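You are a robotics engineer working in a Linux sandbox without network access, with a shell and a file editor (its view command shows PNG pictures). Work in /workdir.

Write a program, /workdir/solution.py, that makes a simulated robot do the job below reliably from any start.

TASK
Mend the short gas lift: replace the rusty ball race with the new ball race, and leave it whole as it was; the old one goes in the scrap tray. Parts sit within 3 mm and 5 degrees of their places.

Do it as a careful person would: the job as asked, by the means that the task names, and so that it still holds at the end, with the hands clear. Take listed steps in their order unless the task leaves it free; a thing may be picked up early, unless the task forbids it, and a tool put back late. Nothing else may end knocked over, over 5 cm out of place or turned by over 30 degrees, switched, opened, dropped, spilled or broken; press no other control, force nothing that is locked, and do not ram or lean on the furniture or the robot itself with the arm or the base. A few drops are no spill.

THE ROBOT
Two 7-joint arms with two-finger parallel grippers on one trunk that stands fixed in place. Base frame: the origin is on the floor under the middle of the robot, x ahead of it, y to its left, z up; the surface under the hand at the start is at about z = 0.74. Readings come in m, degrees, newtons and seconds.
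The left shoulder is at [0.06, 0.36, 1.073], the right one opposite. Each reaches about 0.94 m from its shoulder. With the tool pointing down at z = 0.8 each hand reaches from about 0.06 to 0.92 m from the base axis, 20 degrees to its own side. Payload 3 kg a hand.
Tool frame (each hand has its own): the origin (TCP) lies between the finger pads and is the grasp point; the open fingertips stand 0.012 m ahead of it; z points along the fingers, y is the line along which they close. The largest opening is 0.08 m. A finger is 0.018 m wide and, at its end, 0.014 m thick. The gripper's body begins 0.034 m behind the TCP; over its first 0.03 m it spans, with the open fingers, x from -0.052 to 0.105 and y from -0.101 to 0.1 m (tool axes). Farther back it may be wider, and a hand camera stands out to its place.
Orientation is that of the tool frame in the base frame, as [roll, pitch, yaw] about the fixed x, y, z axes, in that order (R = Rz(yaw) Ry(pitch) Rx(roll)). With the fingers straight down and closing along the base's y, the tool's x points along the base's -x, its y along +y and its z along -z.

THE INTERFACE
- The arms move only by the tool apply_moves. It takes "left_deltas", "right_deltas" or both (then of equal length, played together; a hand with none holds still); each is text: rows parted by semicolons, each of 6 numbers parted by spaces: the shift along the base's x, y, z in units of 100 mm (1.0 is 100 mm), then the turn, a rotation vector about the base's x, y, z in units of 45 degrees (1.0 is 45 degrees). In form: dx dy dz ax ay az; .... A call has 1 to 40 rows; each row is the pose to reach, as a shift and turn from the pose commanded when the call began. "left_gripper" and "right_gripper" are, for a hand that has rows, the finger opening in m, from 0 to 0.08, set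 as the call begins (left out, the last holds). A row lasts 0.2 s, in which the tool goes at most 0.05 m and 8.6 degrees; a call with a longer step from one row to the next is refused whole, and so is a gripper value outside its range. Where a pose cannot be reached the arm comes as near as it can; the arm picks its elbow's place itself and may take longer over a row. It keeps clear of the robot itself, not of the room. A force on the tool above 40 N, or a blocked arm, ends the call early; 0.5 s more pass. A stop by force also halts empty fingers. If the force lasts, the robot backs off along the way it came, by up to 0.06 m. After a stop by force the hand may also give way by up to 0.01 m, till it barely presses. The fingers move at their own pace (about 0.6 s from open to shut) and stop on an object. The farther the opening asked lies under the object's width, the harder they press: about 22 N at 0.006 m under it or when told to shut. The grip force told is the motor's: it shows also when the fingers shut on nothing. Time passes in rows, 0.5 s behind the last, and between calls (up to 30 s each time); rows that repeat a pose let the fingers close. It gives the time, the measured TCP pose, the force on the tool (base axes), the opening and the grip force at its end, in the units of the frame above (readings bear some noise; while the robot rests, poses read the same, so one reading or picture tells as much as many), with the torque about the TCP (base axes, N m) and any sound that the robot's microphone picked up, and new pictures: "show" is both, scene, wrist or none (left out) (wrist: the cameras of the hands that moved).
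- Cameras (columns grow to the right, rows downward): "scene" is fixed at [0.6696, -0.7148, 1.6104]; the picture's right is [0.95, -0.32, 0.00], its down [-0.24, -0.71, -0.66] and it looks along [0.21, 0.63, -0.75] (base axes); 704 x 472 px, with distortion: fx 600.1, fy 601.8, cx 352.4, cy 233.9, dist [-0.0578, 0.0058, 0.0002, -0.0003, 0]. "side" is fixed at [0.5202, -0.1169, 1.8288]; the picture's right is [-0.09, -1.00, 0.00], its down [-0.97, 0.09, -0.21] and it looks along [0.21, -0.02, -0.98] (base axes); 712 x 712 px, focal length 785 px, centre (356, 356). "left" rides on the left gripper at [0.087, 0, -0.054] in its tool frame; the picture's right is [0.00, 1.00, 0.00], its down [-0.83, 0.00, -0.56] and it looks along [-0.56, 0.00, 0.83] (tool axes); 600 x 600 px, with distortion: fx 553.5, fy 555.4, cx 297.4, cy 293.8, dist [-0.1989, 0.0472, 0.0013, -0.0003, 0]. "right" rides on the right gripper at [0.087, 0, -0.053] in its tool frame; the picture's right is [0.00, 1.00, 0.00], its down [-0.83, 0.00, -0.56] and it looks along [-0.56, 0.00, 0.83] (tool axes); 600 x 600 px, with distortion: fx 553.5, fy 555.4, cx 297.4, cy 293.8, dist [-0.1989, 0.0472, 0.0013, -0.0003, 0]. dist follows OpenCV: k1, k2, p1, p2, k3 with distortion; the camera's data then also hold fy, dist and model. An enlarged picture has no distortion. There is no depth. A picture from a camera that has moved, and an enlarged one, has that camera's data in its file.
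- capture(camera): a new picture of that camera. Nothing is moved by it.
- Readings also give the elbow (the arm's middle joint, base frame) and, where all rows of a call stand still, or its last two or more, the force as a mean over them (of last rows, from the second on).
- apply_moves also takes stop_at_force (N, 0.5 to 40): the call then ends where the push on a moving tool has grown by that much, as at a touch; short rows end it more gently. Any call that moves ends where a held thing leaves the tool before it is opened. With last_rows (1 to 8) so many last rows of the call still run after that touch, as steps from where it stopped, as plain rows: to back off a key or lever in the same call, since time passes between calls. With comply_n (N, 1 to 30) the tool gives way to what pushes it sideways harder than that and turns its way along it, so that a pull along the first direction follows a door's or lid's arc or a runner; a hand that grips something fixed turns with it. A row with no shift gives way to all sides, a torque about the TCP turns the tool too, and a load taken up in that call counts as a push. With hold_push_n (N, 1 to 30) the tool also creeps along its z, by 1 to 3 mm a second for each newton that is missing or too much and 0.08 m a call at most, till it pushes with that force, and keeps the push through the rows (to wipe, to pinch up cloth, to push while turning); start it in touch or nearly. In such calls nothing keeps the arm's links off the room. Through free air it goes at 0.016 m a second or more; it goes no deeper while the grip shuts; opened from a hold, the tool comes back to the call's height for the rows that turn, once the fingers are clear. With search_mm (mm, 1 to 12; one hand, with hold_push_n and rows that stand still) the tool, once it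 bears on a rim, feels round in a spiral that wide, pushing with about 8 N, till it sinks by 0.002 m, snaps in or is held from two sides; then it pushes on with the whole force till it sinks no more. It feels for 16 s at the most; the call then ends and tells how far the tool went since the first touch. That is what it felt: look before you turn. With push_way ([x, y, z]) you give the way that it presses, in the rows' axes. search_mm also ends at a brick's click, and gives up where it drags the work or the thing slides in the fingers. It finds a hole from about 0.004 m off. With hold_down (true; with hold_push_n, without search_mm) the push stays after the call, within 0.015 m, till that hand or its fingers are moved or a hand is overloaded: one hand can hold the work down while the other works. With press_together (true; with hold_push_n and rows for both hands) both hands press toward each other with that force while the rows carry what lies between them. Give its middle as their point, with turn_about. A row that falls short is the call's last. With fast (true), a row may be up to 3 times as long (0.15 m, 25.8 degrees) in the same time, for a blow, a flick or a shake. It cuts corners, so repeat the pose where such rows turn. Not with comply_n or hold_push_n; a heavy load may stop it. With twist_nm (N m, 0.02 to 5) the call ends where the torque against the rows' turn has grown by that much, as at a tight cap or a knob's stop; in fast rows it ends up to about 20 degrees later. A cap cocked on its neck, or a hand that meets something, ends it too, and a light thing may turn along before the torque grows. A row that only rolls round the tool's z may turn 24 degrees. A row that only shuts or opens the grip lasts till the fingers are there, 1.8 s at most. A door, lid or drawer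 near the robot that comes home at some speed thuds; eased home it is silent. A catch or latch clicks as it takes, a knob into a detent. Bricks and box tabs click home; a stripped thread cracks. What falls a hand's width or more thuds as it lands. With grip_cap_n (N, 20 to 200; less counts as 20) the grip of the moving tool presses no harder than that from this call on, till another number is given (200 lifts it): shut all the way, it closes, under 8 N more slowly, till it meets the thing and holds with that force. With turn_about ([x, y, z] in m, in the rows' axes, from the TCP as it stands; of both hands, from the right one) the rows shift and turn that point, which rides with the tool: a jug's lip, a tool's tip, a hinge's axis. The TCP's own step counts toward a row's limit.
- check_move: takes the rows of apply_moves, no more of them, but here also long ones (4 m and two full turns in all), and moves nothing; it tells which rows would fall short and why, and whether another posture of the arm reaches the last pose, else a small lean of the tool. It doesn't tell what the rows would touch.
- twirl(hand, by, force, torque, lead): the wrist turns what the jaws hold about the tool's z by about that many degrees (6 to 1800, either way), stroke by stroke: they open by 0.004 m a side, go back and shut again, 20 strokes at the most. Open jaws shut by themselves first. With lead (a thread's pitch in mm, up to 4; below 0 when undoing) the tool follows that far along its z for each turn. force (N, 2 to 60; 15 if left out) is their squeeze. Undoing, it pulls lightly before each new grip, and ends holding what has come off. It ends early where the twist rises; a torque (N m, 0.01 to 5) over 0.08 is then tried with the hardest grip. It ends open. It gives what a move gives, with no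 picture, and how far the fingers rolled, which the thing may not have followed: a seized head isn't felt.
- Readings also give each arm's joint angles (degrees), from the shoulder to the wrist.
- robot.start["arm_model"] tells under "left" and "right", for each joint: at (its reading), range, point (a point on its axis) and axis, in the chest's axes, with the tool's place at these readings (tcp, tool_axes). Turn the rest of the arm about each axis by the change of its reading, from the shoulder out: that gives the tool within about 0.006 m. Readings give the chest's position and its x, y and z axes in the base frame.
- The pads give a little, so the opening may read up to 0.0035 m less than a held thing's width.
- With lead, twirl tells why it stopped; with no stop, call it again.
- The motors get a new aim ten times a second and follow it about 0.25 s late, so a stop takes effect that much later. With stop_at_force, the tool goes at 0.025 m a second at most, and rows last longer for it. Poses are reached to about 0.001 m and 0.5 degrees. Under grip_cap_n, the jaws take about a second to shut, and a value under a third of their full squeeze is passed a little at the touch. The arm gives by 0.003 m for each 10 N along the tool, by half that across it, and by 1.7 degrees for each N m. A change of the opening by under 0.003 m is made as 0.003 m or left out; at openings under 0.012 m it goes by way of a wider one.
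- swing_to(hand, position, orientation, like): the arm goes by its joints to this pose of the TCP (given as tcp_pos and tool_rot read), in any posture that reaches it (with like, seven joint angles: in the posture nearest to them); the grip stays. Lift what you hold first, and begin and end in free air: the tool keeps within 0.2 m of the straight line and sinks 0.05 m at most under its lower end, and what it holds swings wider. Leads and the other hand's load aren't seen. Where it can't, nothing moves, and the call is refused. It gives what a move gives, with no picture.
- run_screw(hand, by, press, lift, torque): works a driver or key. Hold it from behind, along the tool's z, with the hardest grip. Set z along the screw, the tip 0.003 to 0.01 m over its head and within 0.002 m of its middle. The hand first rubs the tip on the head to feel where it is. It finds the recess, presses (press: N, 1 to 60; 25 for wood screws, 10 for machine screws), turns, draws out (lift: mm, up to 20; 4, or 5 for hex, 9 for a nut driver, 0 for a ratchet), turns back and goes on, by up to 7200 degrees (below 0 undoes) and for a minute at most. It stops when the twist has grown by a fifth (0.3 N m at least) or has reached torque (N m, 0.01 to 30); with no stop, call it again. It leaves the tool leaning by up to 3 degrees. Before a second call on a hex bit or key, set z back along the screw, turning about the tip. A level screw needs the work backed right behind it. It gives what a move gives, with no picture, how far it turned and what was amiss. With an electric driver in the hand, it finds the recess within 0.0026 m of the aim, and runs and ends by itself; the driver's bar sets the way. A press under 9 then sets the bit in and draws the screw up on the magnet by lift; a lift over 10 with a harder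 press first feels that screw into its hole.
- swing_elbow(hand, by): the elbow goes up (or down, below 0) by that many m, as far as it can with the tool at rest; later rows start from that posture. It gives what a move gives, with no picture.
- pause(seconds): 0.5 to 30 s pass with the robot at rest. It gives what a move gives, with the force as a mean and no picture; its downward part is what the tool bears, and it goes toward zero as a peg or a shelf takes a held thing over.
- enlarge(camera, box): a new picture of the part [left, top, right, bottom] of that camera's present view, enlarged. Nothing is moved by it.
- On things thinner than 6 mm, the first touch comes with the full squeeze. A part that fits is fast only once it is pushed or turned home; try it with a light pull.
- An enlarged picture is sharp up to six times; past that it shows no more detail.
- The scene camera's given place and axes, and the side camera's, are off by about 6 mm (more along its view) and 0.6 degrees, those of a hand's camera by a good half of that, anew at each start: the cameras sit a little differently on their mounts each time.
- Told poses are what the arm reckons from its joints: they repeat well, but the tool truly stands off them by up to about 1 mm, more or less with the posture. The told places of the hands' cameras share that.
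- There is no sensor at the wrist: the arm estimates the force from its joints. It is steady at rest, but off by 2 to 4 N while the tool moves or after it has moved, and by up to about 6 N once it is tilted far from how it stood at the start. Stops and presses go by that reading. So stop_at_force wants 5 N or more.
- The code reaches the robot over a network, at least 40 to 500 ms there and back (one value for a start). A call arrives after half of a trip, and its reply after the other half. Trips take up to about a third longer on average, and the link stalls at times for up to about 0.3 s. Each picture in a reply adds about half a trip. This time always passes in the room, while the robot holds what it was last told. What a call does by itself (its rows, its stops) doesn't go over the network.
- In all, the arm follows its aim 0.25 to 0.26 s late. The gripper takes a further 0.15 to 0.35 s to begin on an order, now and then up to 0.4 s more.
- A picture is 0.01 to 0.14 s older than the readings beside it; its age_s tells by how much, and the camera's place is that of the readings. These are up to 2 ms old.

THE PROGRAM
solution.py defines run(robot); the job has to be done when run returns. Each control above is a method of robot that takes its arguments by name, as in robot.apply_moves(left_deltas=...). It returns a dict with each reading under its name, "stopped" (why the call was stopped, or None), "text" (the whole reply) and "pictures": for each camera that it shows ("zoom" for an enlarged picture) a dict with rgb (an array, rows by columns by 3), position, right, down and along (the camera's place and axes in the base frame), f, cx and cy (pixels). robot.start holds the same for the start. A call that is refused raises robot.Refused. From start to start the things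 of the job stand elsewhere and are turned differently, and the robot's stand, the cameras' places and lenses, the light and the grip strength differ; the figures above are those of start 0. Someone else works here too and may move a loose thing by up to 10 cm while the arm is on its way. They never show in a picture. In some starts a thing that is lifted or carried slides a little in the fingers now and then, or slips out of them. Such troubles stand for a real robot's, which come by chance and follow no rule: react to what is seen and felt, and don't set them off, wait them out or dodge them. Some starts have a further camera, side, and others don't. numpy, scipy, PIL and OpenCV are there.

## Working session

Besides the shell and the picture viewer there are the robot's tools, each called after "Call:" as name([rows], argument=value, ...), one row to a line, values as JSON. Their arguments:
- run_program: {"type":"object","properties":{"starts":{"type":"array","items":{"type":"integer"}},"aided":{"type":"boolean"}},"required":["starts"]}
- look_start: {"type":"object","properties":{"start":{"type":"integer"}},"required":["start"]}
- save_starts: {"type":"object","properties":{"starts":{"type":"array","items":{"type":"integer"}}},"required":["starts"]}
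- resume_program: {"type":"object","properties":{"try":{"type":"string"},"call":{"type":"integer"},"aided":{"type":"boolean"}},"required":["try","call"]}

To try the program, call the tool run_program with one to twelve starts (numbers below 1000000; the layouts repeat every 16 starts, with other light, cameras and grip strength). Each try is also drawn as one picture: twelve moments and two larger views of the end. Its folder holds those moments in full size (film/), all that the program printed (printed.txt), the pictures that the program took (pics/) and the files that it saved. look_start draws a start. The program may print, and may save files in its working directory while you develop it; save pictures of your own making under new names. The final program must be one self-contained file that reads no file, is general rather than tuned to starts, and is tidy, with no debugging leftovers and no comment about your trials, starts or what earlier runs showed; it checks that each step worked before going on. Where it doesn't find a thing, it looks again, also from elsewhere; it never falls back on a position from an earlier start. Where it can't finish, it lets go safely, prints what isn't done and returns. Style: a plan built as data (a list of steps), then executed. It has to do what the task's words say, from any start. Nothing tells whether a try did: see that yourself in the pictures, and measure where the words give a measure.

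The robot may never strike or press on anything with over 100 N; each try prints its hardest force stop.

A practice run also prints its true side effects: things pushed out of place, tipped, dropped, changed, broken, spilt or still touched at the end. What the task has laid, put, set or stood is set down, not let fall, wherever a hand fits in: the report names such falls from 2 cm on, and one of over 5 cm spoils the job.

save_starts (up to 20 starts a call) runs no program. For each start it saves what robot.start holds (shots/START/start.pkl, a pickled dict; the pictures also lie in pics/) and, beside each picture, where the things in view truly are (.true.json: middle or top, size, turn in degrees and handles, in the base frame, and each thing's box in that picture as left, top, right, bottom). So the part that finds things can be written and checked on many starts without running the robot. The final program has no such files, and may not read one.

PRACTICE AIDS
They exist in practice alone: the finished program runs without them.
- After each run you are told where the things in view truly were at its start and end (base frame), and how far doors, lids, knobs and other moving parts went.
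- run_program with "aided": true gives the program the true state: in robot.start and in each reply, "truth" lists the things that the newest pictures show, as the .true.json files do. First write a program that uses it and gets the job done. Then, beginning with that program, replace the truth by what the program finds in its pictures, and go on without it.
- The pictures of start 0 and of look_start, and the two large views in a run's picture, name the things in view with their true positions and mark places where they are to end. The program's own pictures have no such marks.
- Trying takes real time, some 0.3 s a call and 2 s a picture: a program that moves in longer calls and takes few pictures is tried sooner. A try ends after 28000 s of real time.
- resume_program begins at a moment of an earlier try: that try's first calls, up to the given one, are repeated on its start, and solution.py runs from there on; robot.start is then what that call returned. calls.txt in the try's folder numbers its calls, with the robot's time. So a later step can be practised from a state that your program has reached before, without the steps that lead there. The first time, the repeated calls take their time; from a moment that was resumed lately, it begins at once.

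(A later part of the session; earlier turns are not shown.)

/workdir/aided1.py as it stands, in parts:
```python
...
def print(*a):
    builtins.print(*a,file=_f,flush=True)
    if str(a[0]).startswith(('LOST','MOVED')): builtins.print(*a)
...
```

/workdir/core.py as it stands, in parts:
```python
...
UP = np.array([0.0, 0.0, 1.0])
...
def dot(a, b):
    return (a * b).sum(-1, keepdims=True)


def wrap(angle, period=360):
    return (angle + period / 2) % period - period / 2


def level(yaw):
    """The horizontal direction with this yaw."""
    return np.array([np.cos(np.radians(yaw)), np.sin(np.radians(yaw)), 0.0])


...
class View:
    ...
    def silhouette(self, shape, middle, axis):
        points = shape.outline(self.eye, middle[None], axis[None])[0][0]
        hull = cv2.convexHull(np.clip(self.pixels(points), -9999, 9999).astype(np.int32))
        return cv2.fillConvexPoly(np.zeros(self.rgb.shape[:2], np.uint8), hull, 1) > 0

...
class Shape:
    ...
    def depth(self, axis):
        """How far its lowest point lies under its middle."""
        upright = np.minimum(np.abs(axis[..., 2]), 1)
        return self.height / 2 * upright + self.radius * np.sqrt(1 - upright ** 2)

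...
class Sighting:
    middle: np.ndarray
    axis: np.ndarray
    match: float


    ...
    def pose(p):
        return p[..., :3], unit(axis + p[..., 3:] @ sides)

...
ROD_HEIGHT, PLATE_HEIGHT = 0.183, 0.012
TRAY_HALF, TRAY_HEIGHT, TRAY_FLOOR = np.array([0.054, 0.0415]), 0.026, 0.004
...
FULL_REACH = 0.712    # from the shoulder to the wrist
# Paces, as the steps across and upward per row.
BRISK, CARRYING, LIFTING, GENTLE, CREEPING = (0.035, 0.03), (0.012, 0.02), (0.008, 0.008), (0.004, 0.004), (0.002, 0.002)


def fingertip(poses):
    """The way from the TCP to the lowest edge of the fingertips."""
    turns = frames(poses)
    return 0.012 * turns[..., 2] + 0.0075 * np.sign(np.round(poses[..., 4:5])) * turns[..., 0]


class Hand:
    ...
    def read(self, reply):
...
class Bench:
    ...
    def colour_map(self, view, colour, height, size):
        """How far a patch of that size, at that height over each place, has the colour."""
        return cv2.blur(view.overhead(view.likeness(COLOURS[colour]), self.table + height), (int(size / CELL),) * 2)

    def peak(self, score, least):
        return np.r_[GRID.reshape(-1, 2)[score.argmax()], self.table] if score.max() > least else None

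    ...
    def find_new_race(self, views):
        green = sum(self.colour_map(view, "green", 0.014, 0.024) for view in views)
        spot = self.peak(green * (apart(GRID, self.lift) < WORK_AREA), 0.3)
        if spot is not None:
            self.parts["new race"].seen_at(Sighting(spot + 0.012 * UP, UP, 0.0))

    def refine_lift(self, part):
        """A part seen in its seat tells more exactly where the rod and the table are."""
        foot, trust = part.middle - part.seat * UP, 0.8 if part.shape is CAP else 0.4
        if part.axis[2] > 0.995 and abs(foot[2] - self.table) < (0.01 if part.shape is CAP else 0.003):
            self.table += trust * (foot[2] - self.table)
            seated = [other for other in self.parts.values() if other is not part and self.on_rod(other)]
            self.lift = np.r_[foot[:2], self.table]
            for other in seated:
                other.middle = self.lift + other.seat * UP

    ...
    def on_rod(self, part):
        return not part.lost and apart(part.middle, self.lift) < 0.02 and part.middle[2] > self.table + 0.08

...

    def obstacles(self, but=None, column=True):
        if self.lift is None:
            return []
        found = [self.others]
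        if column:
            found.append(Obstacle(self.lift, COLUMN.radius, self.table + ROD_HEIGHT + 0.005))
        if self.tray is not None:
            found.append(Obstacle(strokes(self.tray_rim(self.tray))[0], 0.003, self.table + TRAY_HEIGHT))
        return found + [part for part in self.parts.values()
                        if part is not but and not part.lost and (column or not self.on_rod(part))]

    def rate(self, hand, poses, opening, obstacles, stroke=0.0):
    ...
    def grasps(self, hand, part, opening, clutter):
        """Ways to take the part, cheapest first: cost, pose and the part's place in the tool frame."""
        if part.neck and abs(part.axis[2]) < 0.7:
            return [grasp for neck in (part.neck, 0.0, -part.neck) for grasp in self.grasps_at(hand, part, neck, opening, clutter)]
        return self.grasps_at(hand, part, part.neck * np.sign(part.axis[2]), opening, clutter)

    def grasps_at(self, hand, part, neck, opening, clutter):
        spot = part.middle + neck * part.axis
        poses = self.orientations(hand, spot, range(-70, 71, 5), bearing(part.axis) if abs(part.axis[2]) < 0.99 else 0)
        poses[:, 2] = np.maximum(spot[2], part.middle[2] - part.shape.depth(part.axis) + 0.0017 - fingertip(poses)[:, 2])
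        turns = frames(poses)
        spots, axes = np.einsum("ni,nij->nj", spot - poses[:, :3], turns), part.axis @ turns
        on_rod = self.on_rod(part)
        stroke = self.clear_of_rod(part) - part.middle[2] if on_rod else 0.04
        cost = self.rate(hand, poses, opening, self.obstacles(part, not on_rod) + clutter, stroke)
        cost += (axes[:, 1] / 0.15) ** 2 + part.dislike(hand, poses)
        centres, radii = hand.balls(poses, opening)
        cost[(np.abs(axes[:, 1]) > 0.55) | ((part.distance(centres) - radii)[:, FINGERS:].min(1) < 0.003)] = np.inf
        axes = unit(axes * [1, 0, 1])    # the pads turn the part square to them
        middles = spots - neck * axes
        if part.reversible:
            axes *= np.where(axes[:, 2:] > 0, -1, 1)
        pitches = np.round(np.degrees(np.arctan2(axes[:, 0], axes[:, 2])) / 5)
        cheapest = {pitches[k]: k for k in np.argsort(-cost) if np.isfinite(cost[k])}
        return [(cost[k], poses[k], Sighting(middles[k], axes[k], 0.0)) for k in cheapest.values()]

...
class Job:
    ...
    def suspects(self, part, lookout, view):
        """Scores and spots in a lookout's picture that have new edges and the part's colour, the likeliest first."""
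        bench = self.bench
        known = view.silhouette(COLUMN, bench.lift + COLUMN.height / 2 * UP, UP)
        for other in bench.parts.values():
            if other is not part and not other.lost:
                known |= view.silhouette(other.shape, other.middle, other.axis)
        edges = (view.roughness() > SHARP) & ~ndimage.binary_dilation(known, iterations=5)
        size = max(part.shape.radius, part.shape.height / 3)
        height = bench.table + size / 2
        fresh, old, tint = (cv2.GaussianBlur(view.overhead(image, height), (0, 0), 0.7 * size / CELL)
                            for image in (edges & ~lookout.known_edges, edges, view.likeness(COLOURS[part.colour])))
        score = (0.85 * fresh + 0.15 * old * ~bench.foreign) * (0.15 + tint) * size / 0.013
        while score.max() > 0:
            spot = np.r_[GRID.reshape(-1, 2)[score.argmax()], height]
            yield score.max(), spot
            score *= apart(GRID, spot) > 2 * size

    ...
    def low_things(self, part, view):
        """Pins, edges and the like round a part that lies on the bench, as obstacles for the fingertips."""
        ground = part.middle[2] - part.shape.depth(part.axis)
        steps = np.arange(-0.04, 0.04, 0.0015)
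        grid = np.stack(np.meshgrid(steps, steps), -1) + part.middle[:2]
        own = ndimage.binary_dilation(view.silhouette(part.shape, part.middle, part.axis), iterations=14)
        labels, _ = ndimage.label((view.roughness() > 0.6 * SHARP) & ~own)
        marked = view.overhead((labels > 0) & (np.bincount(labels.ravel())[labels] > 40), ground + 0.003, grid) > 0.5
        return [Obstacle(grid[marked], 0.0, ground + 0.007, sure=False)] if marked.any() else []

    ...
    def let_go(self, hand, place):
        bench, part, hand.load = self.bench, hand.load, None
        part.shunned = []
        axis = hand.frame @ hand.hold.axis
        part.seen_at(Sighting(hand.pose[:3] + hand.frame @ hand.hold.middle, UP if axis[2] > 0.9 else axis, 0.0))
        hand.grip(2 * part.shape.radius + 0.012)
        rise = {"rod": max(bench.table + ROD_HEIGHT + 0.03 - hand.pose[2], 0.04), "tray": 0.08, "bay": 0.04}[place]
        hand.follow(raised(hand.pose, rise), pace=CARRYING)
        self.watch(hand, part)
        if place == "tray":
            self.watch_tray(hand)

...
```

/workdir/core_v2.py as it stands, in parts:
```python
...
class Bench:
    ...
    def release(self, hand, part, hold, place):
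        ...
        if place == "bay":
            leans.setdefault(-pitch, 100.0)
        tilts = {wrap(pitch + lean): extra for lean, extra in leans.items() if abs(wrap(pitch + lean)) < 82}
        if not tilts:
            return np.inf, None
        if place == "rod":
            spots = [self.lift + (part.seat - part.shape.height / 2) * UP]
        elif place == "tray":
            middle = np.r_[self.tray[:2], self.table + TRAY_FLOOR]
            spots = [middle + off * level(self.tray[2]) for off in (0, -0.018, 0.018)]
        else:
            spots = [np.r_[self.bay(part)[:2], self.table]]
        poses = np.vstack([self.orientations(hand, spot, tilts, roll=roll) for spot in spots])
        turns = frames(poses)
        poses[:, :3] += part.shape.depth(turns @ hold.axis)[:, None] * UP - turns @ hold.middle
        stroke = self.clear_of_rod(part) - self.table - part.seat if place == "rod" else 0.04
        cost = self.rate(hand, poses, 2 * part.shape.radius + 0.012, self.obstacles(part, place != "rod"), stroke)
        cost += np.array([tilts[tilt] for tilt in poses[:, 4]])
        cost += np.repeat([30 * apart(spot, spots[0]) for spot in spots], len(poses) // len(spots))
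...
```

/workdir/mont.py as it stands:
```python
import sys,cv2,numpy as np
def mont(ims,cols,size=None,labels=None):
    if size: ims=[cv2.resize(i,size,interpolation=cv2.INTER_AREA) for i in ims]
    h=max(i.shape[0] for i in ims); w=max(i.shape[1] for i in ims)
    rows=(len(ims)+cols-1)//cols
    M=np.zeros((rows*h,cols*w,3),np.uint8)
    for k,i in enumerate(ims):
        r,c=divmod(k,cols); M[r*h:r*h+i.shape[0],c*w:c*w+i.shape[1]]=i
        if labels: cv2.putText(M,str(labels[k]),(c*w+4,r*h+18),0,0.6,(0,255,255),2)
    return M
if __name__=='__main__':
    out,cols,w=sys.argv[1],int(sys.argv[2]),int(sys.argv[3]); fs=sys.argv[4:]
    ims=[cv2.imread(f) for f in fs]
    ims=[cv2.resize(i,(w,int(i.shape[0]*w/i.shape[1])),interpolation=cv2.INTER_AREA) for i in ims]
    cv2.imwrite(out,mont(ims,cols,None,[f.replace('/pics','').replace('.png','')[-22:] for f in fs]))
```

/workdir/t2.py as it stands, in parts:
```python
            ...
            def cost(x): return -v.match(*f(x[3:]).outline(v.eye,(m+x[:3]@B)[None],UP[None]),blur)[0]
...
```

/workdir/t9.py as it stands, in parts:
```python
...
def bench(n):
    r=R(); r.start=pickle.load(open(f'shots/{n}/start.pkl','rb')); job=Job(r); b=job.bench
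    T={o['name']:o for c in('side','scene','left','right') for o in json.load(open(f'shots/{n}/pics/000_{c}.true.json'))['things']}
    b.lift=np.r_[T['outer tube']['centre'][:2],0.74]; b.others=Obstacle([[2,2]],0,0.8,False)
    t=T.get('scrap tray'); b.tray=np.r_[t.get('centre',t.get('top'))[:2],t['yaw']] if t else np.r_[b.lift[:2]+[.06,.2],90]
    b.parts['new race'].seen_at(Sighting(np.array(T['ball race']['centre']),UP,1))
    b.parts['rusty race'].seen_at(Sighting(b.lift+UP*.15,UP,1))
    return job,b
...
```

Call:
run_program(starts=[240,241,242,243,244,245,246,247,248,249,250,251])

```text
start 240: the program ran to its end; ended at 362 s after 197 calls; force stops 0; side effects: none; picture: runs/018_start240/film.png
truly, at the start (base frame, m): ball race middle [0.882, -0.292, 0.752], turned 151.0 degrees; outer tube middle [0.665, -0.125, 0.852], turned -90.0 degrees; thrust washer middle [0.665, -0.125, 0.908], turned -90.0 degrees; retaining cap middle [0.665, -0.125, 0.92], turned -90.0 degrees; scrap tray top [0.725, 0.075, 0.744], turned -90.0 degrees; scrap tray middle [0.725, 0.075, 0.753], turned -90.0 degrees
truly, at the end (base frame, m): ball race middle [0.665, -0.125, 0.89], turned 155.0 degrees; outer tube middle [0.664, -0.125, 0.852], turned -60.0 degrees; thrust washer middle [0.665, -0.125, 0.908], turned -156.0 degrees; retaining cap middle [0.665, -0.125, 0.92], turned -30.0 degrees; rusty ball race middle [0.724, 0.075, 0.748], turned -90.0 degrees; scrap tray top [0.725, 0.075, 0.744], turned -90.0 degrees
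 278.3 SETBACK the part slipped out of the fingers
 286.9 found top washer [ 0.7673 -0.4154  0.7413] [0. 0. 1.] 1s
 358.4 found rusty race [0.7251 0.0734 0.7481] [0. 0. 1.] 1s
The gas lift is whole again with the new race; the rusty one is in the scrap tray.
 362.2 end cpu 35

start 241: the program ran to its end; ended at 397 s after 203 calls; force stops 0; side effects: none; picture: runs/018_start241/film.png
truly, at the start (base frame, m): ball race middle [0.796, -0.126, 0.752], turned 69.0 degrees; outer tube middle [0.665, 0.025, 0.852], turned -90.0 degrees; thrust washer middle [0.665, 0.025, 0.908], turned -90.0 degrees; retaining cap middle [0.665, 0.025, 0.92], turned -90.0 degrees; scrap tray top [0.772, 0.065, 0.744], turned 98.0 degrees
truly, at the end (base frame, m): ball race middle [0.665, 0.024, 0.89], turned 69.0 degrees; outer tube middle [0.665, 0.025, 0.852], turned -89.0 degrees; thrust washer middle [0.665, 0.025, 0.908], turned -51.0 degrees; retaining cap middle [0.665, 0.025, 0.92], turned -83.0 degrees; rusty ball race middle [0.769, 0.082, 0.748], turned 12.0 degrees; scrap tray top [0.773, 0.065, 0.744], turned 98.0 degrees
 305.0 SETBACK the part is not where it was
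 321.2 found top washer [ 0.7032 -0.2593  0.7435] [0. 0. 1.] 1s
 393.0 found rusty race [0.7703 0.0829 0.746 ] [0. 0. 1.] 1s
The gas lift is whole again with the new race; the rusty one is in the scrap tray.
 396.9 end cpu 44

start 242: the program ran to its end; ended at 382 s after 197 calls; force stops 0; side effects: none; picture: runs/018_start242/film.png
truly, at the start (base frame, m): ball race middle [0.874, -0.194, 0.752], turned -25.0 degrees; outer tube middle [0.665, -0.025, 0.852], turned -90.0 degrees; thrust washer middle [0.665, -0.025, 0.908], turned -90.0 degrees; retaining cap middle [0.665, -0.025, 0.92], turned -90.0 degrees; scrap tray top [0.725, 0.175, 0.744], turned -90.0 degrees; scrap tray middle [0.725, 0.175, 0.753], turned -90.0 degrees
truly, at the end (base frame, m): ball race middle [0.665, -0.025, 0.89], turned -68.0 degrees; outer tube middle [0.665, -0.026, 0.852], turned -60.0 degrees; thrust washer middle [0.665, -0.026, 0.908], turned -81.0 degrees; retaining cap middle [0.665, -0.025, 0.92], turned -119.0 degrees; rusty ball race middle [0.723, 0.175, 0.748], turned -90.0 degrees; scrap tray top [0.725, 0.175, 0.744], turned -90.0 degrees
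 233.0 SETBACK the part is not where it was
 250.2 found upper washer [ 0.894  -0.3853  0.7441] [0. 0. 1.] 1s
 378.5 found rusty race [0.7217 0.1792 0.7478] [0. 0. 1.] 1s
The gas lift is whole again with the new race; the rusty one is in the scrap tray.
 382.3 end cpu 43

start 243: the program ran to its end; ended at 410 s after 188 calls; force stops 0; side effects: none; picture: runs/018_start243/film.png
truly, at the start (base frame, m): ball race middle [0.844, -0.091, 0.752], turned 151.0 degrees; outer tube middle [0.665, 0.075, 0.852], turned -90.0 degrees; thrust washer middle [0.665, 0.075, 0.908], turned -90.0 degrees; retaining cap middle [0.665, 0.075, 0.92], turned -90.0 degrees; scrap tray top [0.795, 0.104, 0.744], turned -19.0 degrees
truly, at the end (base frame, m): ball race middle [0.665, 0.075, 0.89], turned 151.0 degrees; outer tube middle [0.665, 0.075, 0.852], turned -90.0 degrees; thrust washer middle [0.665, 0.075, 0.908], turned -90.0 degrees; retaining cap middle [0.665, 0.075, 0.92], turned -135.0 degrees; rusty ball race middle [0.797, 0.103, 0.748], turned 15.0 degrees; scrap tray top [0.795, 0.104, 0.744], turned -19.0 degrees
 405.4 found rusty race [0.7992 0.1023 0.7498] [0. 0. 1.] 1s
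The gas lift is whole again with the new race; the rusty one is in the scrap tray.
 410.2 end cpu 33

start 244: the program ran to its end; ended at 456 s after 230 calls; force stops 0; side effects: none; picture: runs/018_start244/film.png
truly, at the start (base frame, m): ball race middle [0.705, -0.14, 0.752], turned 168.0 degrees; outer tube middle [0.665, -0.025, 0.852], turned -90.0 degrees; thrust washer middle [0.665, -0.025, 0.908], turned -90.0 degrees; retaining cap middle [0.665, -0.025, 0.92], turned -90.0 degrees; scrap tray top [0.725, 0.175, 0.744], turned -90.0 degrees; scrap tray middle [0.725, 0.175, 0.753], turned -90.0 degrees
truly, at the end (base frame, m): ball race middle [0.665, -0.025, 0.89], turned 97.0 degrees; outer tube middle [0.665, -0.025, 0.852], turned -90.0 degrees; thrust washer middle [0.665, -0.025, 0.908], turned -128.0 degrees; retaining cap middle [0.665, -0.025, 0.92], turned -103.0 degrees; rusty ball race middle [0.724, 0.175, 0.748], turned -81.0 degrees; scrap tray top [0.725, 0.175, 0.744], turned -90.0 degrees
 318.5 SETBACK the part slipped out of the fingers
 326.2 found top washer [ 0.6988 -0.1225  0.7527] [0.   0.48 0.88] 4s
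 349.3 SETBACK the fingers did not close on the part
 394.6 SETBACK the part is not where it was
 407.7 found top washer [ 0.6641 -0.0265  0.9101] [0. 0. 1.] 1s
 452.6 found rusty race [0.7241 0.1736 0.746 ] [0. 0. 1.] 1s
The gas lift is whole again with the new race; the rusty one is in the scrap tray.
 456.4 end cpu 44

start 245: the program ran to its end; ended at 428 s after 192 calls; force stops 0; side effects: none; picture: runs/018_start245/film.png
truly, at the start (base frame, m): ball race middle [0.812, -0.085, 0.752], turned -35.0 degrees; outer tube middle [0.665, 0.075, 0.852], turned -90.0 degrees; thrust washer middle [0.665, 0.075, 0.908], turned -90.0 degrees; retaining cap middle [0.665, 0.075, 0.92], turned -90.0 degrees; scrap tray top [0.725, 0.275, 0.744], turned -90.0 degrees
truly, at the end (base frame, m): ball race middle [0.665, 0.075, 0.89], turned -34.0 degrees; outer tube middle [0.666, 0.074, 0.852], turned -90.0 degrees; thrust washer middle [0.665, 0.075, 0.908], turned -90.0 degrees; retaining cap middle [0.665, 0.075, 0.92], turned -120.0 degrees; rusty ball race middle [0.725, 0.275, 0.748], turned -89.0 degrees; scrap tray top [0.725, 0.275, 0.744], turned -90.0 degrees
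 424.5 found rusty race [0.7272 0.2749 0.7493] [0. 0. 1.] 1s
The gas lift is whole again with the new race; the rusty one is in the scrap tray.
 428.2 end cpu 32

start 246: the program ran to its end; ended at 401 s after 187 calls; force stops 0; side effects: none; picture: runs/018_start246/film.png
truly, at the start (base frame, m): ball race middle [0.764, -0.176, 0.752], turned -168.0 degrees; outer tube middle [0.665, -0.025, 0.852], turned -90.0 degrees; thrust washer middle [0.665, -0.025, 0.908], turned -90.0 degrees; retaining cap middle [0.665, -0.025, 0.92], turned -90.0 degrees; scrap tray top [0.725, 0.175, 0.744], turned -90.0 degrees; scrap tray middle [0.725, 0.175, 0.753], turned -90.0 degrees
truly, at the end (base frame, m): ball race middle [0.665, -0.025, 0.89], turned 145.0 degrees; outer tube middle [0.664, -0.025, 0.852], turned -90.0 degrees; thrust washer middle [0.665, -0.025, 0.908], turned -90.0 degrees; retaining cap middle [0.665, -0.025, 0.92], turned -120.0 degrees; rusty ball race middle [0.727, 0.176, 0.748], turned -89.0 degrees; scrap tray top [0.725, 0.175, 0.744], turned -90.0 degrees
 396.5 found rusty race [0.7299 0.1765 0.7492] [0. 0. 1.] 1s
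The gas lift is whole again with the new race; the rusty one is in the scrap tray.
 401.0 end cpu 32

start 247: the program ran to its end; ended at 367 s after 196 calls; force stops 0; side effects: none; picture: runs/018_start247/film.png
truly, at the start (base frame, m): ball race middle [0.726, -0.222, 0.752], turned 147.0 degrees; outer tube middle [0.665, -0.075, 0.852], turned -90.0 degrees; thrust washer middle [0.665, -0.075, 0.908], turned -90.0 degrees; retaining cap middle [0.665, -0.075, 0.92], turned -90.0 degrees; scrap tray top [0.725, 0.125, 0.744], turned -90.0 degrees
truly, at the end (base frame, m): ball race middle [0.665, -0.075, 0.89], turned 148.0 degrees; outer tube middle [0.664, -0.075, 0.852], turned -60.0 degrees; thrust washer middle [0.665, -0.075, 0.908], turned -90.0 degrees; retaining cap middle [0.665, -0.075, 0.92], turned -120.0 degrees; rusty ball race middle [0.724, 0.125, 0.748], turned -76.0 degrees; scrap tray top [0.725, 0.125, 0.744], turned -90.0 degrees
 253.5 SETBACK the part slipped out of the fingers
 261.4 found tube [ 0.8044 -0.0677  0.7917] [-0.  0.  1.] 1s
 363.1 found rusty race [0.7248 0.1276 0.7474] [0. 0. 1.] 1s
The gas lift is whole again with the new race; the rusty one is in the scrap tray.
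 366.9 end cpu 33

start 248: the program ran to its end; ended at 382 s after 187 calls; force stops 0; side effects: none; picture: runs/018_start248/film.png
truly, at the start (base frame, m): ball race middle [0.833, -0.07, 0.752], turned 105.0 degrees; outer tube middle [0.715, 0.075, 0.852], turned -90.0 degrees; thrust washer middle [0.715, 0.075, 0.908], turned -90.0 degrees; retaining cap middle [0.715, 0.075, 0.92], turned -90.0 degrees; scrap tray top [0.775, 0.275, 0.744], turned -90.0 degrees
truly, at the end (base frame, m): ball race middle [0.715, 0.074, 0.89], turned 104.0 degrees; outer tube middle [0.715, 0.075, 0.852], turned -90.0 degrees; thrust washer middle [0.715, 0.075, 0.908], turned -59.0 degrees; retaining cap middle [0.715, 0.075, 0.92], turned -105.0 degrees; rusty ball race middle [0.774, 0.274, 0.748], turned -90.0 degrees; scrap tray top [0.775, 0.275, 0.744], turned -90.0 degrees
 376.7 found rusty race [0.7765 0.2738 0.7472] [0. 0. 1.] 1s
The gas lift is whole again with the new race; the rusty one is in the scrap tray.
 381.7 end cpu 32

start 249: the program ran to its end; ended at 364 s after 188 calls; force stops 0; side effects: none; picture: runs/018_start249/film.png
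truly, at the start (base frame, m): ball race middle [0.865, -0.133, 0.752], turned -21.0 degrees; outer tube middle [0.665, 0.025, 0.852], turned -90.0 degrees; thrust washer middle [0.665, 0.025, 0.908], turned -90.0 degrees; retaining cap middle [0.665, 0.025, 0.92], turned -90.0 degrees; scrap tray top [0.725, 0.225, 0.744], turned -90.0 degrees; scrap tray middle [0.725, 0.225, 0.753], turned -90.0 degrees
truly, at the end (base frame, m): ball race middle [0.665, 0.025, 0.89], turned -16.0 degrees; outer tube middle [0.664, 0.025, 0.852], turned -105.0 degrees; thrust washer middle [0.665, 0.025, 0.908], turned -89.0 degrees; retaining cap middle [0.665, 0.025, 0.92], turned -120.0 degrees; rusty ball race middle [0.724, 0.224, 0.748], turned -90.0 degrees; scrap tray top [0.725, 0.225, 0.744], turned -90.0 degrees
 359.9 found rusty race [0.7243 0.2222 0.749 ] [0. 0. 1.] 1s
The gas lift is whole again with the new race; the rusty one is in the scrap tray.
 363.8 end cpu 32

start 250: the program ran to its end; ended at 397 s after 182 calls; force stops 0; side effects: none; picture: runs/018_start250/film.png
truly, at the start (base frame, m): ball race middle [0.747, -0.281, 0.752], turned 67.0 degrees; outer tube middle [0.665, -0.125, 0.852], turned -90.0 degrees; thrust washer middle [0.665, -0.125, 0.908], turned -90.0 degrees; retaining cap middle [0.665, -0.125, 0.92], turned -90.0 degrees; scrap tray top [0.725, 0.075, 0.744], turned -90.0 degrees; scrap tray middle [0.725, 0.075, 0.753], turned -90.0 degrees; folded orange t-shirt middle [0.777, 0.42, 0.769], turned -89.0 degrees
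truly, at the end (base frame, m): ball race middle [0.665, -0.125, 0.89], turned 67.0 degrees; outer tube middle [0.665, -0.125, 0.852], turned -75.0 degrees; thrust washer middle [0.665, -0.125, 0.908], turned -136.0 degrees; retaining cap middle [0.665, -0.125, 0.92], turned -44.0 degrees; rusty ball race middle [0.723, 0.075, 0.748], turned -90.0 degrees; scrap tray top [0.725, 0.075, 0.744], turned -90.0 degrees
 392.4 found rusty race [0.7223 0.0724 0.7474] [0. 0. 1.] 1s
The gas lift is whole again with the new race; the rusty one is in the scrap tray.
 397.2 end cpu 33

start 251: the program ran to its end; ended at 382 s after 185 calls; force stops 0; side effects: none; picture: runs/018_start251/film.png
truly, at the start (base frame, m): ball race middle [0.822, -0.276, 0.755], turned -70.0 degrees; outer tube middle [0.665, -0.075, 0.852], turned -90.0 degrees; thrust washer middle [0.665, -0.075, 0.908], turned -90.0 degrees; retaining cap middle [0.665, -0.075, 0.92], turned -90.0 degrees; scrap tray top [0.725, 0.125, 0.744], turned -90.0 degrees; scrap tray middle [0.725, 0.125, 0.753], turned -90.0 degrees
truly, at the end (base frame, m): ball race middle [0.665, -0.075, 0.89], turned -101.0 degrees; outer tube middle [0.665, -0.075, 0.852], turned -60.0 degrees; thrust washer middle [0.665, -0.075, 0.908], turned -90.0 degrees; retaining cap middle [0.665, -0.075, 0.92], turned -119.0 degrees; rusty ball race middle [0.724, 0.125, 0.748], turned -90.0 degrees; scrap tray top [0.725, 0.125, 0.744], turned -90.0 degrees
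 377.1 found rusty race [0.7248 0.1236 0.7477] [0. 0. 1.] 1s
The gas lift is whole again with the new race; the rusty one is in the scrap tray.
 381.4 end cpu 33
```

View /workdir/runs/018_start244/film.png

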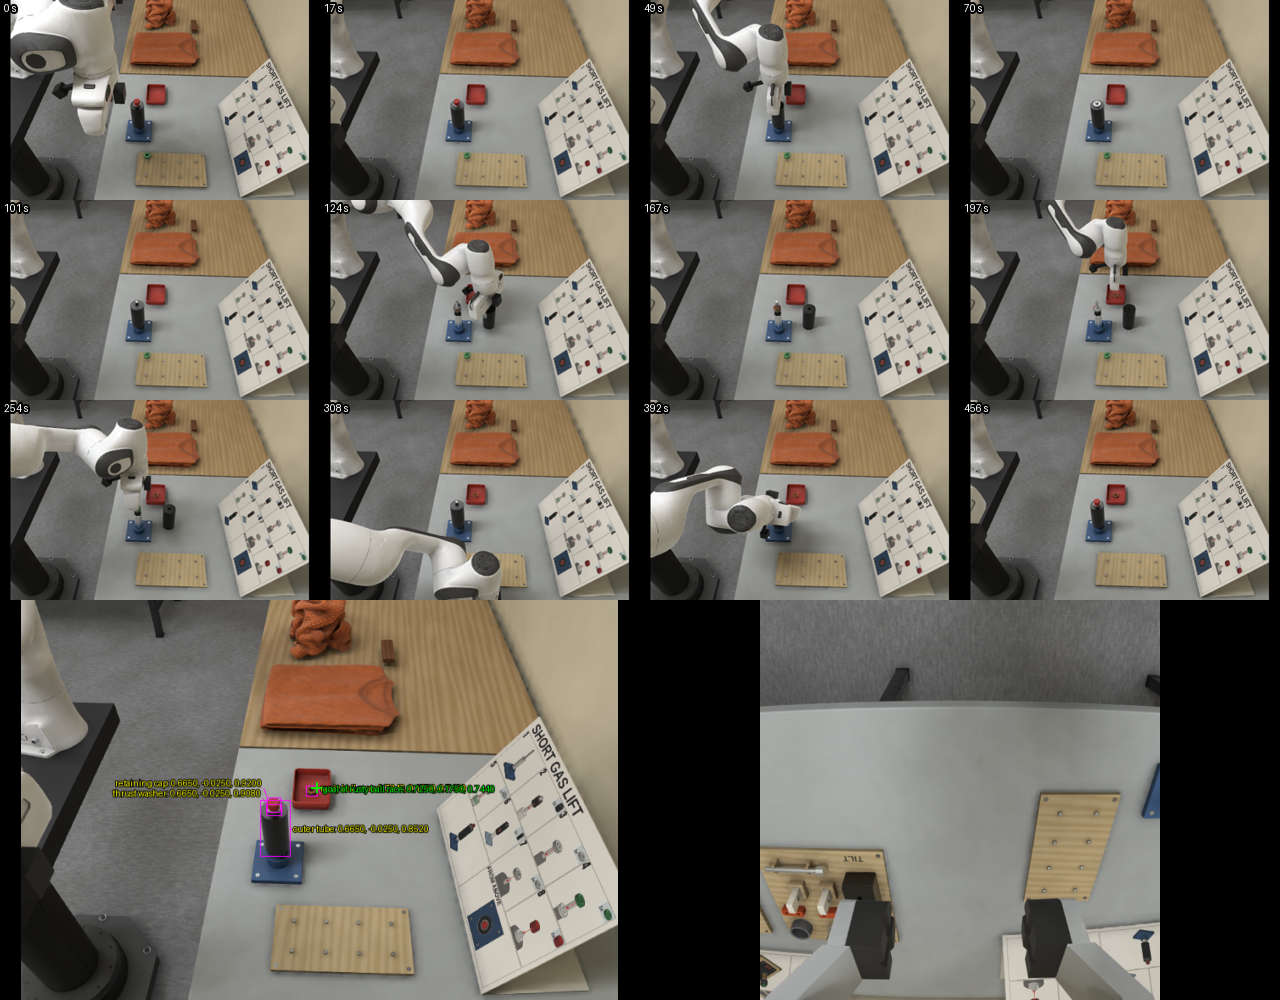

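```bash
cd /workdir && cat lg.sh vw.py && ./lg.sh 018_start244 310 410 200 | grep -v "fit v" | cut -c1-190 | head -90
```

```text
#!/bin/sh
# lg.sh run t0 t1 : compact log slice
awk -v a=$2 -v b=$3 '$1>=a && $1<=b' runs/$1/log.txt | sed -e 's/ q \[[^]]*\]//' -e 's/  */ /g' -e 's/\[ /[/g' -e 's/ \]/]/g' -e 's/g None //' -e 's/f None //' -e 's/stopped in row/STOP/' -e 's/: the force on the tool changed by as much.*/ touch/' | cut -c1-${4:-170}
# dev: load views from views.pkl
import pickle,cv2,numpy as np
from core import *
from mont import mont
np.set_printoptions(suppress=True,precision=4,linewidth=200)
def views(run,only=None):
    out=[]
    for n,d in enumerate(pickle.load(open(f'runs/{run}/views.pkl','rb'))):
        if only is not None and n not in only: out.append(None); continue
        v=View.__new__(View); v.rgb=cv2.imdecode(d['jpg'],1).astype(np.float32); v.fields={}
        for k in('eye','axes','focal','centre','dist','white','truth','pose','side','t','fits'): setattr(v,k,d[k])
        out.append(v)
    return out
def bgr(v): return np.ascontiguousarray(v.rgb[:,:,::-1]).astype(np.uint8)
def draw(v,im=None,least=0):
    im=bgr(v) if im is None else im
    for nm,m0,a0,m,a,s in v.fits:
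        if s<least: continue
        P,_,W=globals()[nm].outline(v.eye,m[None],a[None])
        for u in v.pixels(P[0][W[0]>0]): cv2.circle(im,(int(round(u[0])),int(round(u[1]))),1,(0,255,0) if s>GOOD_MATCH else (0,0,255),-1)
    return im
if __name__=='__main__':
    import sys
    ids=[int(k) for k in sys.argv[2:]]; V=views(sys.argv[1],ids)
    cv2.imwrite('v/a.png',mont([draw(V[k]) for k in ids],min(len(ids),3 if len(ids)<7 else 4),(520,520) if len(ids)<7 else (400,400),[f'v{k} t{V[k].t:.0f}' for k in ids]))
 310.6 r n 2 [0.7686 -0.3234 0.7554] [-180. 0. 180.] F [-0.7, 1.7, -1.0] w 0.0261 
 312.2 r n 5 [0.7679 -0.3239 0.7902] [-180. 0. 180.] F [-1.2, -0.4, -3.1] w 0.0261 
 312.2 PUT top washer rod bay [0.768 -0.324 0.7405]
 318.5 r n 33 [0.6902 -0.1006 0.9338] [-180. -0. -180.] F [0.5, -0.5, -2.4] w 0.0 STOP 26 (right hand): the held thing left the tool; the commanded pose is now th thud 
 318.5 SETBACK the part slipped out of the fingers
 319.5 r n 1 g 0.01 [0.6901 -0.1007 0.9337] [-180. -0. -180.] F [0.8, -0.4, -2.1] w 0.01 
 320.8 r n 4 [0.6899 -0.1009 0.9739] [-180. -0. -180.] F [-0.8, -1.1, -0.9] w 0.01 
 320.8 SEARCH top washer [0.6902 -0.1006 0.9338]
 326.2 r n 7 g 0.08 [0.5705 -0.1003 1.1003] [-180. -0. -180.] F [-0.7, -0.5, -0.7] w 0.08 
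 326.2 suspect v50 0.284 [0.692 -0.114 0.7473]
 326.2 suspect v50 0.095 [1.002 0.1 0.7473]
 326.2 suspect v50 0.093 [1.014 -0.112 0.7473]
 326.2 found top washer [0.6988 -0.1225 0.7527] [0. 0.48 0.88] 4s
 326.2 TAKE top washer rod [0.6988 -0.1225 0.7527] [0.0049 0.4805 0.877]
 326.2 plan top washer rod right [0.6988 -0.1225 0.7568 89.4169 0. 0.] 0.1s
 335.5 r n 20 g 0.0382 [0.6991 -0.1217 0.7964] [-180. 0. -91.] F [-0.9, -0.7, 0.2] w 0.0384 
 335.5 plan top washer rod right [0.6997 -0.1193 0.7546 -29.3167 0. 0.] 0.1s
 342.7 r n 29 g 0.0382 [0.6994 -0.1193 0.7953] [-180. 0. 151.] F [-1.6, -0.1, -1.9] w 0.0384 
 342.7 plan top washer rod right [0.6995 -0.1214 0.7549 -29.3167 0. 0.] 0.1s
 346.4 r n 12 f 7 [0.6992 -0.1214 0.7612] [-180. 0. 150.] F [-1.5, -1.6, 0.3] w 0.0384 STOP 12 (right hand) touch
 347.1 r n 1 [0.6993 -0.1215 0.7612] [-180. 0. 150.] F [-1.6, -1.5, 0.3] w 0.0384 
 348.3 r n 1 g 0.0 [0.6987 -0.1183 0.7634] [180. -0. 151.] F [-1.9, 4.0, 2.8] w 0.0068 
 349.3 r n 2 [0.6987 -0.1183 0.7635] [180. -0. 151.] F [-1.8, 4.2, 3.0] w 0.0068 
 349.3 SETBACK the fingers did not close on the part
 350.9 r n 1 g 0.0168 [0.6986 -0.1183 0.7634] [180. -0. 151.] F [-1.2, -1.0, 0.6] w 0.0166 
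 352.3 r n 4 [0.699 -0.1221 0.8015] [180. -0. 151.] F [-0.6, -1.5, -0.5] w 0.0166 
 352.3 TAKE top washer rod [0.6995 -0.1214 0.7507] [-0.0056 0.4714 0.8819]
 352.3 plan top washer rod right [0.6995 -0.1214 0.7549 90.6833 0. 0.] 0.1s
 359.2 r n 30 g 0.0382 [0.6996 -0.1207 0.7948] [-180. 0. -90.] F [-1.1, -0.7, -2.3] w 0.0377 
 359.2 plan top washer rod right [0.6959 -0.1152 0.7562 244.4481 -40. 0.] 0.1s
 370.7 r n 40 g 0.0382 [0.6957 -0.1154 0.7963] [180. -40. 65.] F [-0.6, -2.2, -2.2] w 0.0377 
 370.7 plan top washer rod right [0.6943 -0.1165 0.7543 244.4481 -40. 0.] 0.1s
 374.3 r n 12 f 7 [0.6956 -0.117 0.7632] [180. -40. 65.] F [-1.6, -1.7, -1.3] w 0.0378 STOP 12 (right hand) touch
 375.0 r n 1 [0.6943 -0.1169 0.7631] [180. -40. 65.] F [-1.7, -0.9, -1.5] w 0.0377 
 376.2 r n 1 g 0.0 [0.6943 -0.1169 0.763] [180. -40. 65.] F [-1.7, -1.0, -1.6] w 0.0244 
 377.2 r n 2 [0.6943 -0.1169 0.763] [180. -40. 65.] F [-1.6, -0.9, -1.6] w 0.0244 
 378.8 r n 5 [0.6945 -0.1165 0.7983] [180. -40. 65.] F [0.0, -0.5, -3.6] w 0.0244 
 378.8 PUT top washer rod bay [0.768 -0.324 0.7405]
 388.1 r n 40 [0.6612 -0.0385 0.9596] [180. 48. -101.] F [-0.5, -2.2, -1.9] w 0.0244 
 389.1 r n 2 [0.6603 -0.0353 0.944] [-180. 50. -105.] F [0.1, -1.4, -2.6] w 0.0244 
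 392.3 r n 11 f 10 [0.6617 -0.0357 0.9192] [180. 50. -105.] F [1.5, 1.7, -1.6] w 0.0244 STOP 10 (right hand) touch
 392.3 thread True [0.5 1.4 10.5] [1.5 1.7 -1.6]
 393.4 r n 1 g 0.0392 [0.6607 -0.0369 0.9191] [180. 50. -105.] F [0.3, -0.6, -1.7] w 0.0394 
 394.6 r n 3 [0.6606 -0.037 0.9587] [180. 50. -105.] F [-0.2, -1.7, -1.2] w 0.0394 
 394.6 SETBACK the part is not where it was
 398.1 r n 10 [0.6613 -0.0366 1.05] [180. 50. -105.] F [0.6, -1.5, -3.0] w 0.0394 
 401.7 SEARCH top washer [0.6645 -0.0242 0.9195]
 407.7 r n 11 g 0.08 [0.5708 -0.0999 1.0995] [180. -0. -180.] F [-0.1, -1.6, -1.7] w 0.0794 
 407.7 suspect v59 0.093 [1.078 0.032 0.7473]
 407.7 suspect v59 0.089 [1.01 -0.04 0.7473]
 407.7 suspect v59 0.086 [1. 0.076 0.7473]
 407.7 found top washer [0.6641 -0.0265 0.9101] [0. 0. 1.] 1s
 407.7 ==== STEP bring ('cap', 'rod')
 407.7 TAKE cap rod [0.6402 0.0924 0.7468] [0. 0. 1.]
 407.7 plan cap rod right [0.6402 0.0924 0.753 60. 0. 0.] 0.1s
```

```bash
cd /workdir && awk 'length>120 {print FILENAME":"FNR": "length}' core.py | wc -l; awk 'length>120 {print FNR": "$0}' core.py; python3 -m pyflakes core.py 2>&1 | head; python3 -m pycodestyle --version 2>&1 | head -1; python3 - <<'E'
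import ast,re,collections
s=open('/workdir/core.py').read()
t=ast.parse(s)
names=collections.Counter(re.findall(r'[A-Za-z_]\w*',s))
for n in ast.walk(t):
    if isinstance(n,(ast.FunctionDef,ast.ClassDef)) and names[n.name]<2: print('unused def',n.name)
    if isinstance(n,ast.Name) and isinstance(n.ctx,ast.Store) and names[n.id]<2: print('unused name',n.id,n.lineno)
    if isinstance(n,ast.Attribute) and isinstance(n.ctx,ast.Store) and names[n.attr]<2: print('unused attr',n.attr,n.lineno)
    if isinstance(n,ast.alias) and names[(n.asname or n.name)]<2: print('unused import',n.name)
for f in ast.walk(t):
    if isinstance(f,ast.FunctionDef):
        st={n.id for n in ast.walk(f) if isinstance(n,ast.Name) and isinstance(n.ctx,ast.Store)}|{a.arg for a in f.args.args}
        ld={n.id for n in ast.walk(f) if isinstance(n,ast.Name) and isinstance(n.ctx,ast.Load)}
        u=st-ld-{'_','self'}
        if u: print(f.name,u)
E
```

```text
13
155:         """How well each outline lies on the picture's edges, from about 0 to 1; some of it may be out of the picture."""
422: BRISK, CARRYING, LIFTING, GENTLE, CREEPING = (0.035, 0.03), (0.012, 0.02), (0.008, 0.008), (0.004, 0.004), (0.002, 0.002)
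477:             needs = np.max([np.hypot(step[:, 0], step[:, 1]) / pace[0], step[:, 2] / pace[1], step[:, 3:].sum(1) / 7], 0)
517:             picture = self.robot.enlarge(camera=self.side, box=[u - size, v - size, u + size, v + size])["pictures"]["zoom"]
547:         cost[(reach > FULL_REACH) | (np.abs(wrap(twist + 45 * self.sign)) > 150) | (dot(back, z) < -0.9) | bent_up] = np.inf
608:         self.lift = self.peak(sum(self.colour_map(view, "blue", PLATE_HEIGHT, 0.1) * self.colour_map(view, "red", top, 0.02)
702:             return [grasp for neck in (part.neck, 0.0, -part.neck) for grasp in self.grasps_at(hand, part, neck, opening, clutter)]
708:         poses[:, 2] = np.maximum(spot[2], part.middle[2] - part.shape.depth(part.axis) + 0.0017 - fingertip(poses)[:, 2])
744:             spots = [np.r_[self.tray[:2], self.table + TRAY_FLOOR] + off * level(self.tray[2]) for off in (0, -0.018, 0.018)]
948:                 hand.hold = Sighting((sighting.middle - hand.pose[:3]) @ hand.frame, sighting.axis @ hand.frame, sighting.match)
953:         """Good fits for the ways in which the part may rest on the line of sight through a spot: flat, lying, leaning."""
954:         others = [other.middle - view.eye for other in self.bench.parts.values() if other is not part and not other.lost]
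1026:         """Hover over the best grasp till a look from there confirms it; returns hand, grasp and hold, if there is any."""
python3.13: No module named pyflakes
python3.13: No module named pycodestyle
unused def run
```

```bash
cd /workdir && cp core.py core_v7.py && python3 - <<'E'
s=open('core.py').read()
def rep(old,new):
    global s
    assert s.count(old)==1,(old,s.count(old))
    s=s.replace(old,new)
rep('''"""How well each outline lies on the picture's edges, from about 0 to 1; some of it may be out of the picture."""''',
    '''"""How well each outline lies on the picture's edges, from about 0 to 1; some of it may be out of view."""''')
rep('''# Paces, as the steps across and upward per row.
BRISK, CARRYING, LIFTING, GENTLE, CREEPING = (0.035, 0.03), (0.012, 0.02), (0.008, 0.008), (0.004, 0.004), (0.002, 0.002)
''','''
# Paces: the longest step across, and up or down, in one row.
BRISK, CARRYING, LIFTING = (0.035, 0.03), (0.012, 0.02), (0.008, 0.008)
GENTLE, CREEPING = (0.004, 0.004), (0.002, 0.002)
''')
rep('''            needs = np.max([np.hypot(step[:, 0], step[:, 1]) / pace[0], step[:, 2] / pace[1], step[:, 3:].sum(1) / 7], 0)
''','''            across, upward, turn = np.hypot(step[:, 0], step[:, 1]), step[:, 2], step[:, 3:].sum(1)
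            needs = np.max([across / pace[0], upward / pace[1], turn / 7], 0)
''')
rep('''            picture = self.robot.enlarge(camera=self.side, box=[u - size, v - size, u + size, v + size])["pictures"]["zoom"]
''','''            box = [u - size, v - size, u + size, v + size]
            picture = self.robot.enlarge(camera=self.side, box=box)["pictures"]["zoom"]
''')
rep('''        cost[(reach > FULL_REACH) | (np.abs(wrap(twist + 45 * self.sign)) > 150) | (dot(back, z) < -0.9) | bent_up] = np.inf
''','''        overwound = np.abs(wrap(twist + 45 * self.sign)) > 150
        cost[(reach > FULL_REACH) | (dot(back, z) < -0.9) | overwound | bent_up] = np.inf
''')
rep('''        self.lift = self.peak(sum(self.colour_map(view, "blue", PLATE_HEIGHT, 0.1) * self.colour_map(view, "red", top, 0.02)
                                  for view in views), 0.1)
''','''        score = sum(self.colour_map(view, "blue", PLATE_HEIGHT, 0.1) * self.colour_map(view, "red", top, 0.02)
                    for view in views)
        self.lift = self.peak(score, 0.1)
''')
rep('''        """Ways to take the part, cheapest first: cost, pose and the part's place in the tool frame."""
        if part.neck and abs(part.axis[2]) < 0.7:
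            return [grasp for neck in (part.neck, 0.0, -part.neck) for grasp in self.grasps_at(hand, part, neck, opening, clutter)]
        return self.grasps_at(hand, part, part.neck * np.sign(part.axis[2]), opening, clutter)

    def grasps_at(self, hand, part, neck, opening, clutter):
''','''        """Ways to take the part, each as its cost, the pose and the part's place in the tool frame."""
        lying = part.neck and abs(part.axis[2]) < 0.7
        necks = (part.neck, 0.0, -part.neck) if lying else (part.neck * np.sign(part.axis[2]),)
        return [grasp for neck in necks for grasp in self.grasps_at(hand, part, neck, opening, clutter)]

    def grasps_at(self, hand, part, neck, opening, clutter):
        """The cheapest grasp at this neck for each angle at which the part would sit in the fingers."""
''')
rep('''        poses[:, 2] = np.maximum(spot[2], part.middle[2] - part.shape.depth(part.axis) + 0.0017 - fingertip(poses)[:, 2])
''','''        ground = part.middle[2] - part.shape.depth(part.axis)
        poses[:, 2] = np.maximum(spot[2], ground + 0.0017 - fingertip(poses)[:, 2])
''')
rep('''            spots = [np.r_[self.tray[:2], self.table + TRAY_FLOOR] + off * level(self.tray[2]) for off in (0, -0.018, 0.018)]
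''','''            middle = np.r_[self.tray[:2], self.table + TRAY_FLOOR]
            spots = [middle + off * level(self.tray[2]) for off in (0, -0.018, 0.018)]
''')
rep('''                hand.hold = Sighting((sighting.middle - hand.pose[:3]) @ hand.frame, sighting.axis @ hand.frame, sighting.match)
''','''                hand.hold = Sighting((sighting.middle - hand.pose[:3]) @ hand.frame, sighting.axis @ hand.frame)
''')
rep('''    axis: np.ndarray
    match: float
''','''    axis: np.ndarray
    match: float = 0.0
''')
rep('Sighting(spot + 0.012 * UP, UP, 0.0)','Sighting(spot + 0.012 * UP, UP)')
rep('Sighting(middles[k], axes[k], 0.0)','Sighting(middles[k], axes[k])')
rep('UP if axis[2] > 0.9 else axis, 0.0))','UP if axis[2] > 0.9 else axis))')
rep('''"""Good fits for the ways in which the part may rest on the line of sight through a spot: flat, lying, leaning."""
        others = [other.middle - view.eye for other in self.bench.parts.values() if other is not part and not other.lost]
''','''"""Good fits for the ways the part may rest on the line of sight through a spot: flat, lying, leaning."""
        others = [other.middle - view.eye for other in self.bench.besides(part)]
''')
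rep('''        for other in bench.parts.values():
            if other is not part and not other.lost:
                known |= view.silhouette(other.shape, other.middle, other.axis)
''','''        for other in bench.besides(part):
            known |= view.silhouette(other.shape, other.middle, other.axis)
''')
rep('''    def obstacles(self, but=None, column=True):
        if self.lift is None:
''','''    def besides(self, part):
        """The other parts whose places are known."""
        return [other for other in self.parts.values() if other is not part and not other.lost]

    def obstacles(self, but, column=True):
        """All that is in the way but one part, with or without the lift's column and what is on it."""
        if self.lift is None:
''')
rep('''        return found + [part for part in self.parts.values()
                        if part is not but and not part.lost and (column or not self.on_rod(part))]
''','''        return found + [part for part in self.besides(but) if column or not self.on_rod(part)]
''')
rep('''            seated = [other for other in self.parts.values() if other is not part and self.on_rod(other)]
''','''            seated = [other for other in self.besides(part) if self.on_rod(other)]
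''')
rep('''"""Hover over the best grasp till a look from there confirms it; returns hand, grasp and hold, if there is any."""''',
    '''"""Hover over the best grasp till a look from there confirms it; returns hand, grasp and hold, or None."""''')
open('core.py','w').write(s)
E
awk 'length>120 {print FNR": "$0}' core.py; grep -n "obstacles(" core.py; cat t21.py
```

```text
674:    def obstacles(self, but, column=True):
725:        cost = self.rate(hand, poses, opening, self.obstacles(part, not on_rod) + clutter, stroke)
771:            cost = self.rate(hand, poses, 2 * part.shape.radius + 0.012, self.obstacles(part, place != "rod"), stroke)
794:        choices, obstacles = [], self.obstacles(part, not self.on_rod(part))
812:            cost += self.rate(hand, pose + share * shifts, 0.0, self.obstacles(part), 0.03)
839:        grip, obstacles = (part.shape.height / 2 + part.neck + 0.01) * UP, self.obstacles(part)
861:        part, obstacles = hand.load, [o for o in self.obstacles(hand.load) if o.sure]
# offline: draw bays and ways for all 16 layouts
from vw import *
import glob,sys
class R: pass
runs={}
for run in sorted(glob.glob('runs/01[56]_*')): runs[int(run.split('start')[1])%16]=run
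def setup(n):
    V=[v for v in views(runs[n][5:],range(12)) if v and v.dist.any()][:8]
    r=R(); r.start=pickle.load(open(f'shots/{n}/start.pkl','rb')); job=Job(r); b=job.bench
    b.find_lift(V); b.map_table(V); b.find_tray(V); b.find_new_race(V); b.choose_bays(b.parts['tube'])
    return job,b
if __name__=='__main__':
  ims=[]
  for n in sorted(runs):
    job,b=setup(n); out=[]; bays=[]
    im=np.dstack([b.bare*80+b.top*40]*3).astype(np.uint8); px=lambda q:(int((q[1]+.9)/CELL),int((q[0]-.4)/CELL))
    for _,f,*a in PLAN:
        if f is not Job.bring: continue
        p=b.parts[a[0]]; op=2*p.shape.radius+0.018
        b.choose_bays(p); h,g,hold=b.plan(p,a[1],op,[]); on=b.on_rod(p)
        c0=b.rate(h,g[None],op,b.obstacles(p,not on),b.clear_of_rod(p)-p.middle[2] if on else .04)[0]
        c,q=b.release(h,p,hold,a[1]); h.pose=q
        p.middle=q[:3]+frames(q)@hold.middle
        if a[1]=='bay':
            col={'cap':(0,0,255),'top washer':(255,255,255),'tube':(0,255,255),'upper washer':(255,200,0)}[a[0]]
            cv2.circle(im,px(p.middle),int(p.shape.radius/CELL),col,-1); cv2.line(im,px(p.middle),px(b.lift),col,1); bays.append(str(((p.middle-b.lift)[:2]*100).round().astype(int)))
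        out.append('%s%d/%d>%d/%d:%.0f'%(h.side[0],g[3],g[4],q[3],q[4],c+c0))
    print(n,b.lift[:2].round(2),*bays,'|',' '.join(out),flush=True)
    c=px(b.lift)[0]; ims.append(im[70:290,c-190:c+170])
  cv2.imwrite('v/a.png',mont(ims,4,None,[str(n) for n in sorted(runs)]))
```

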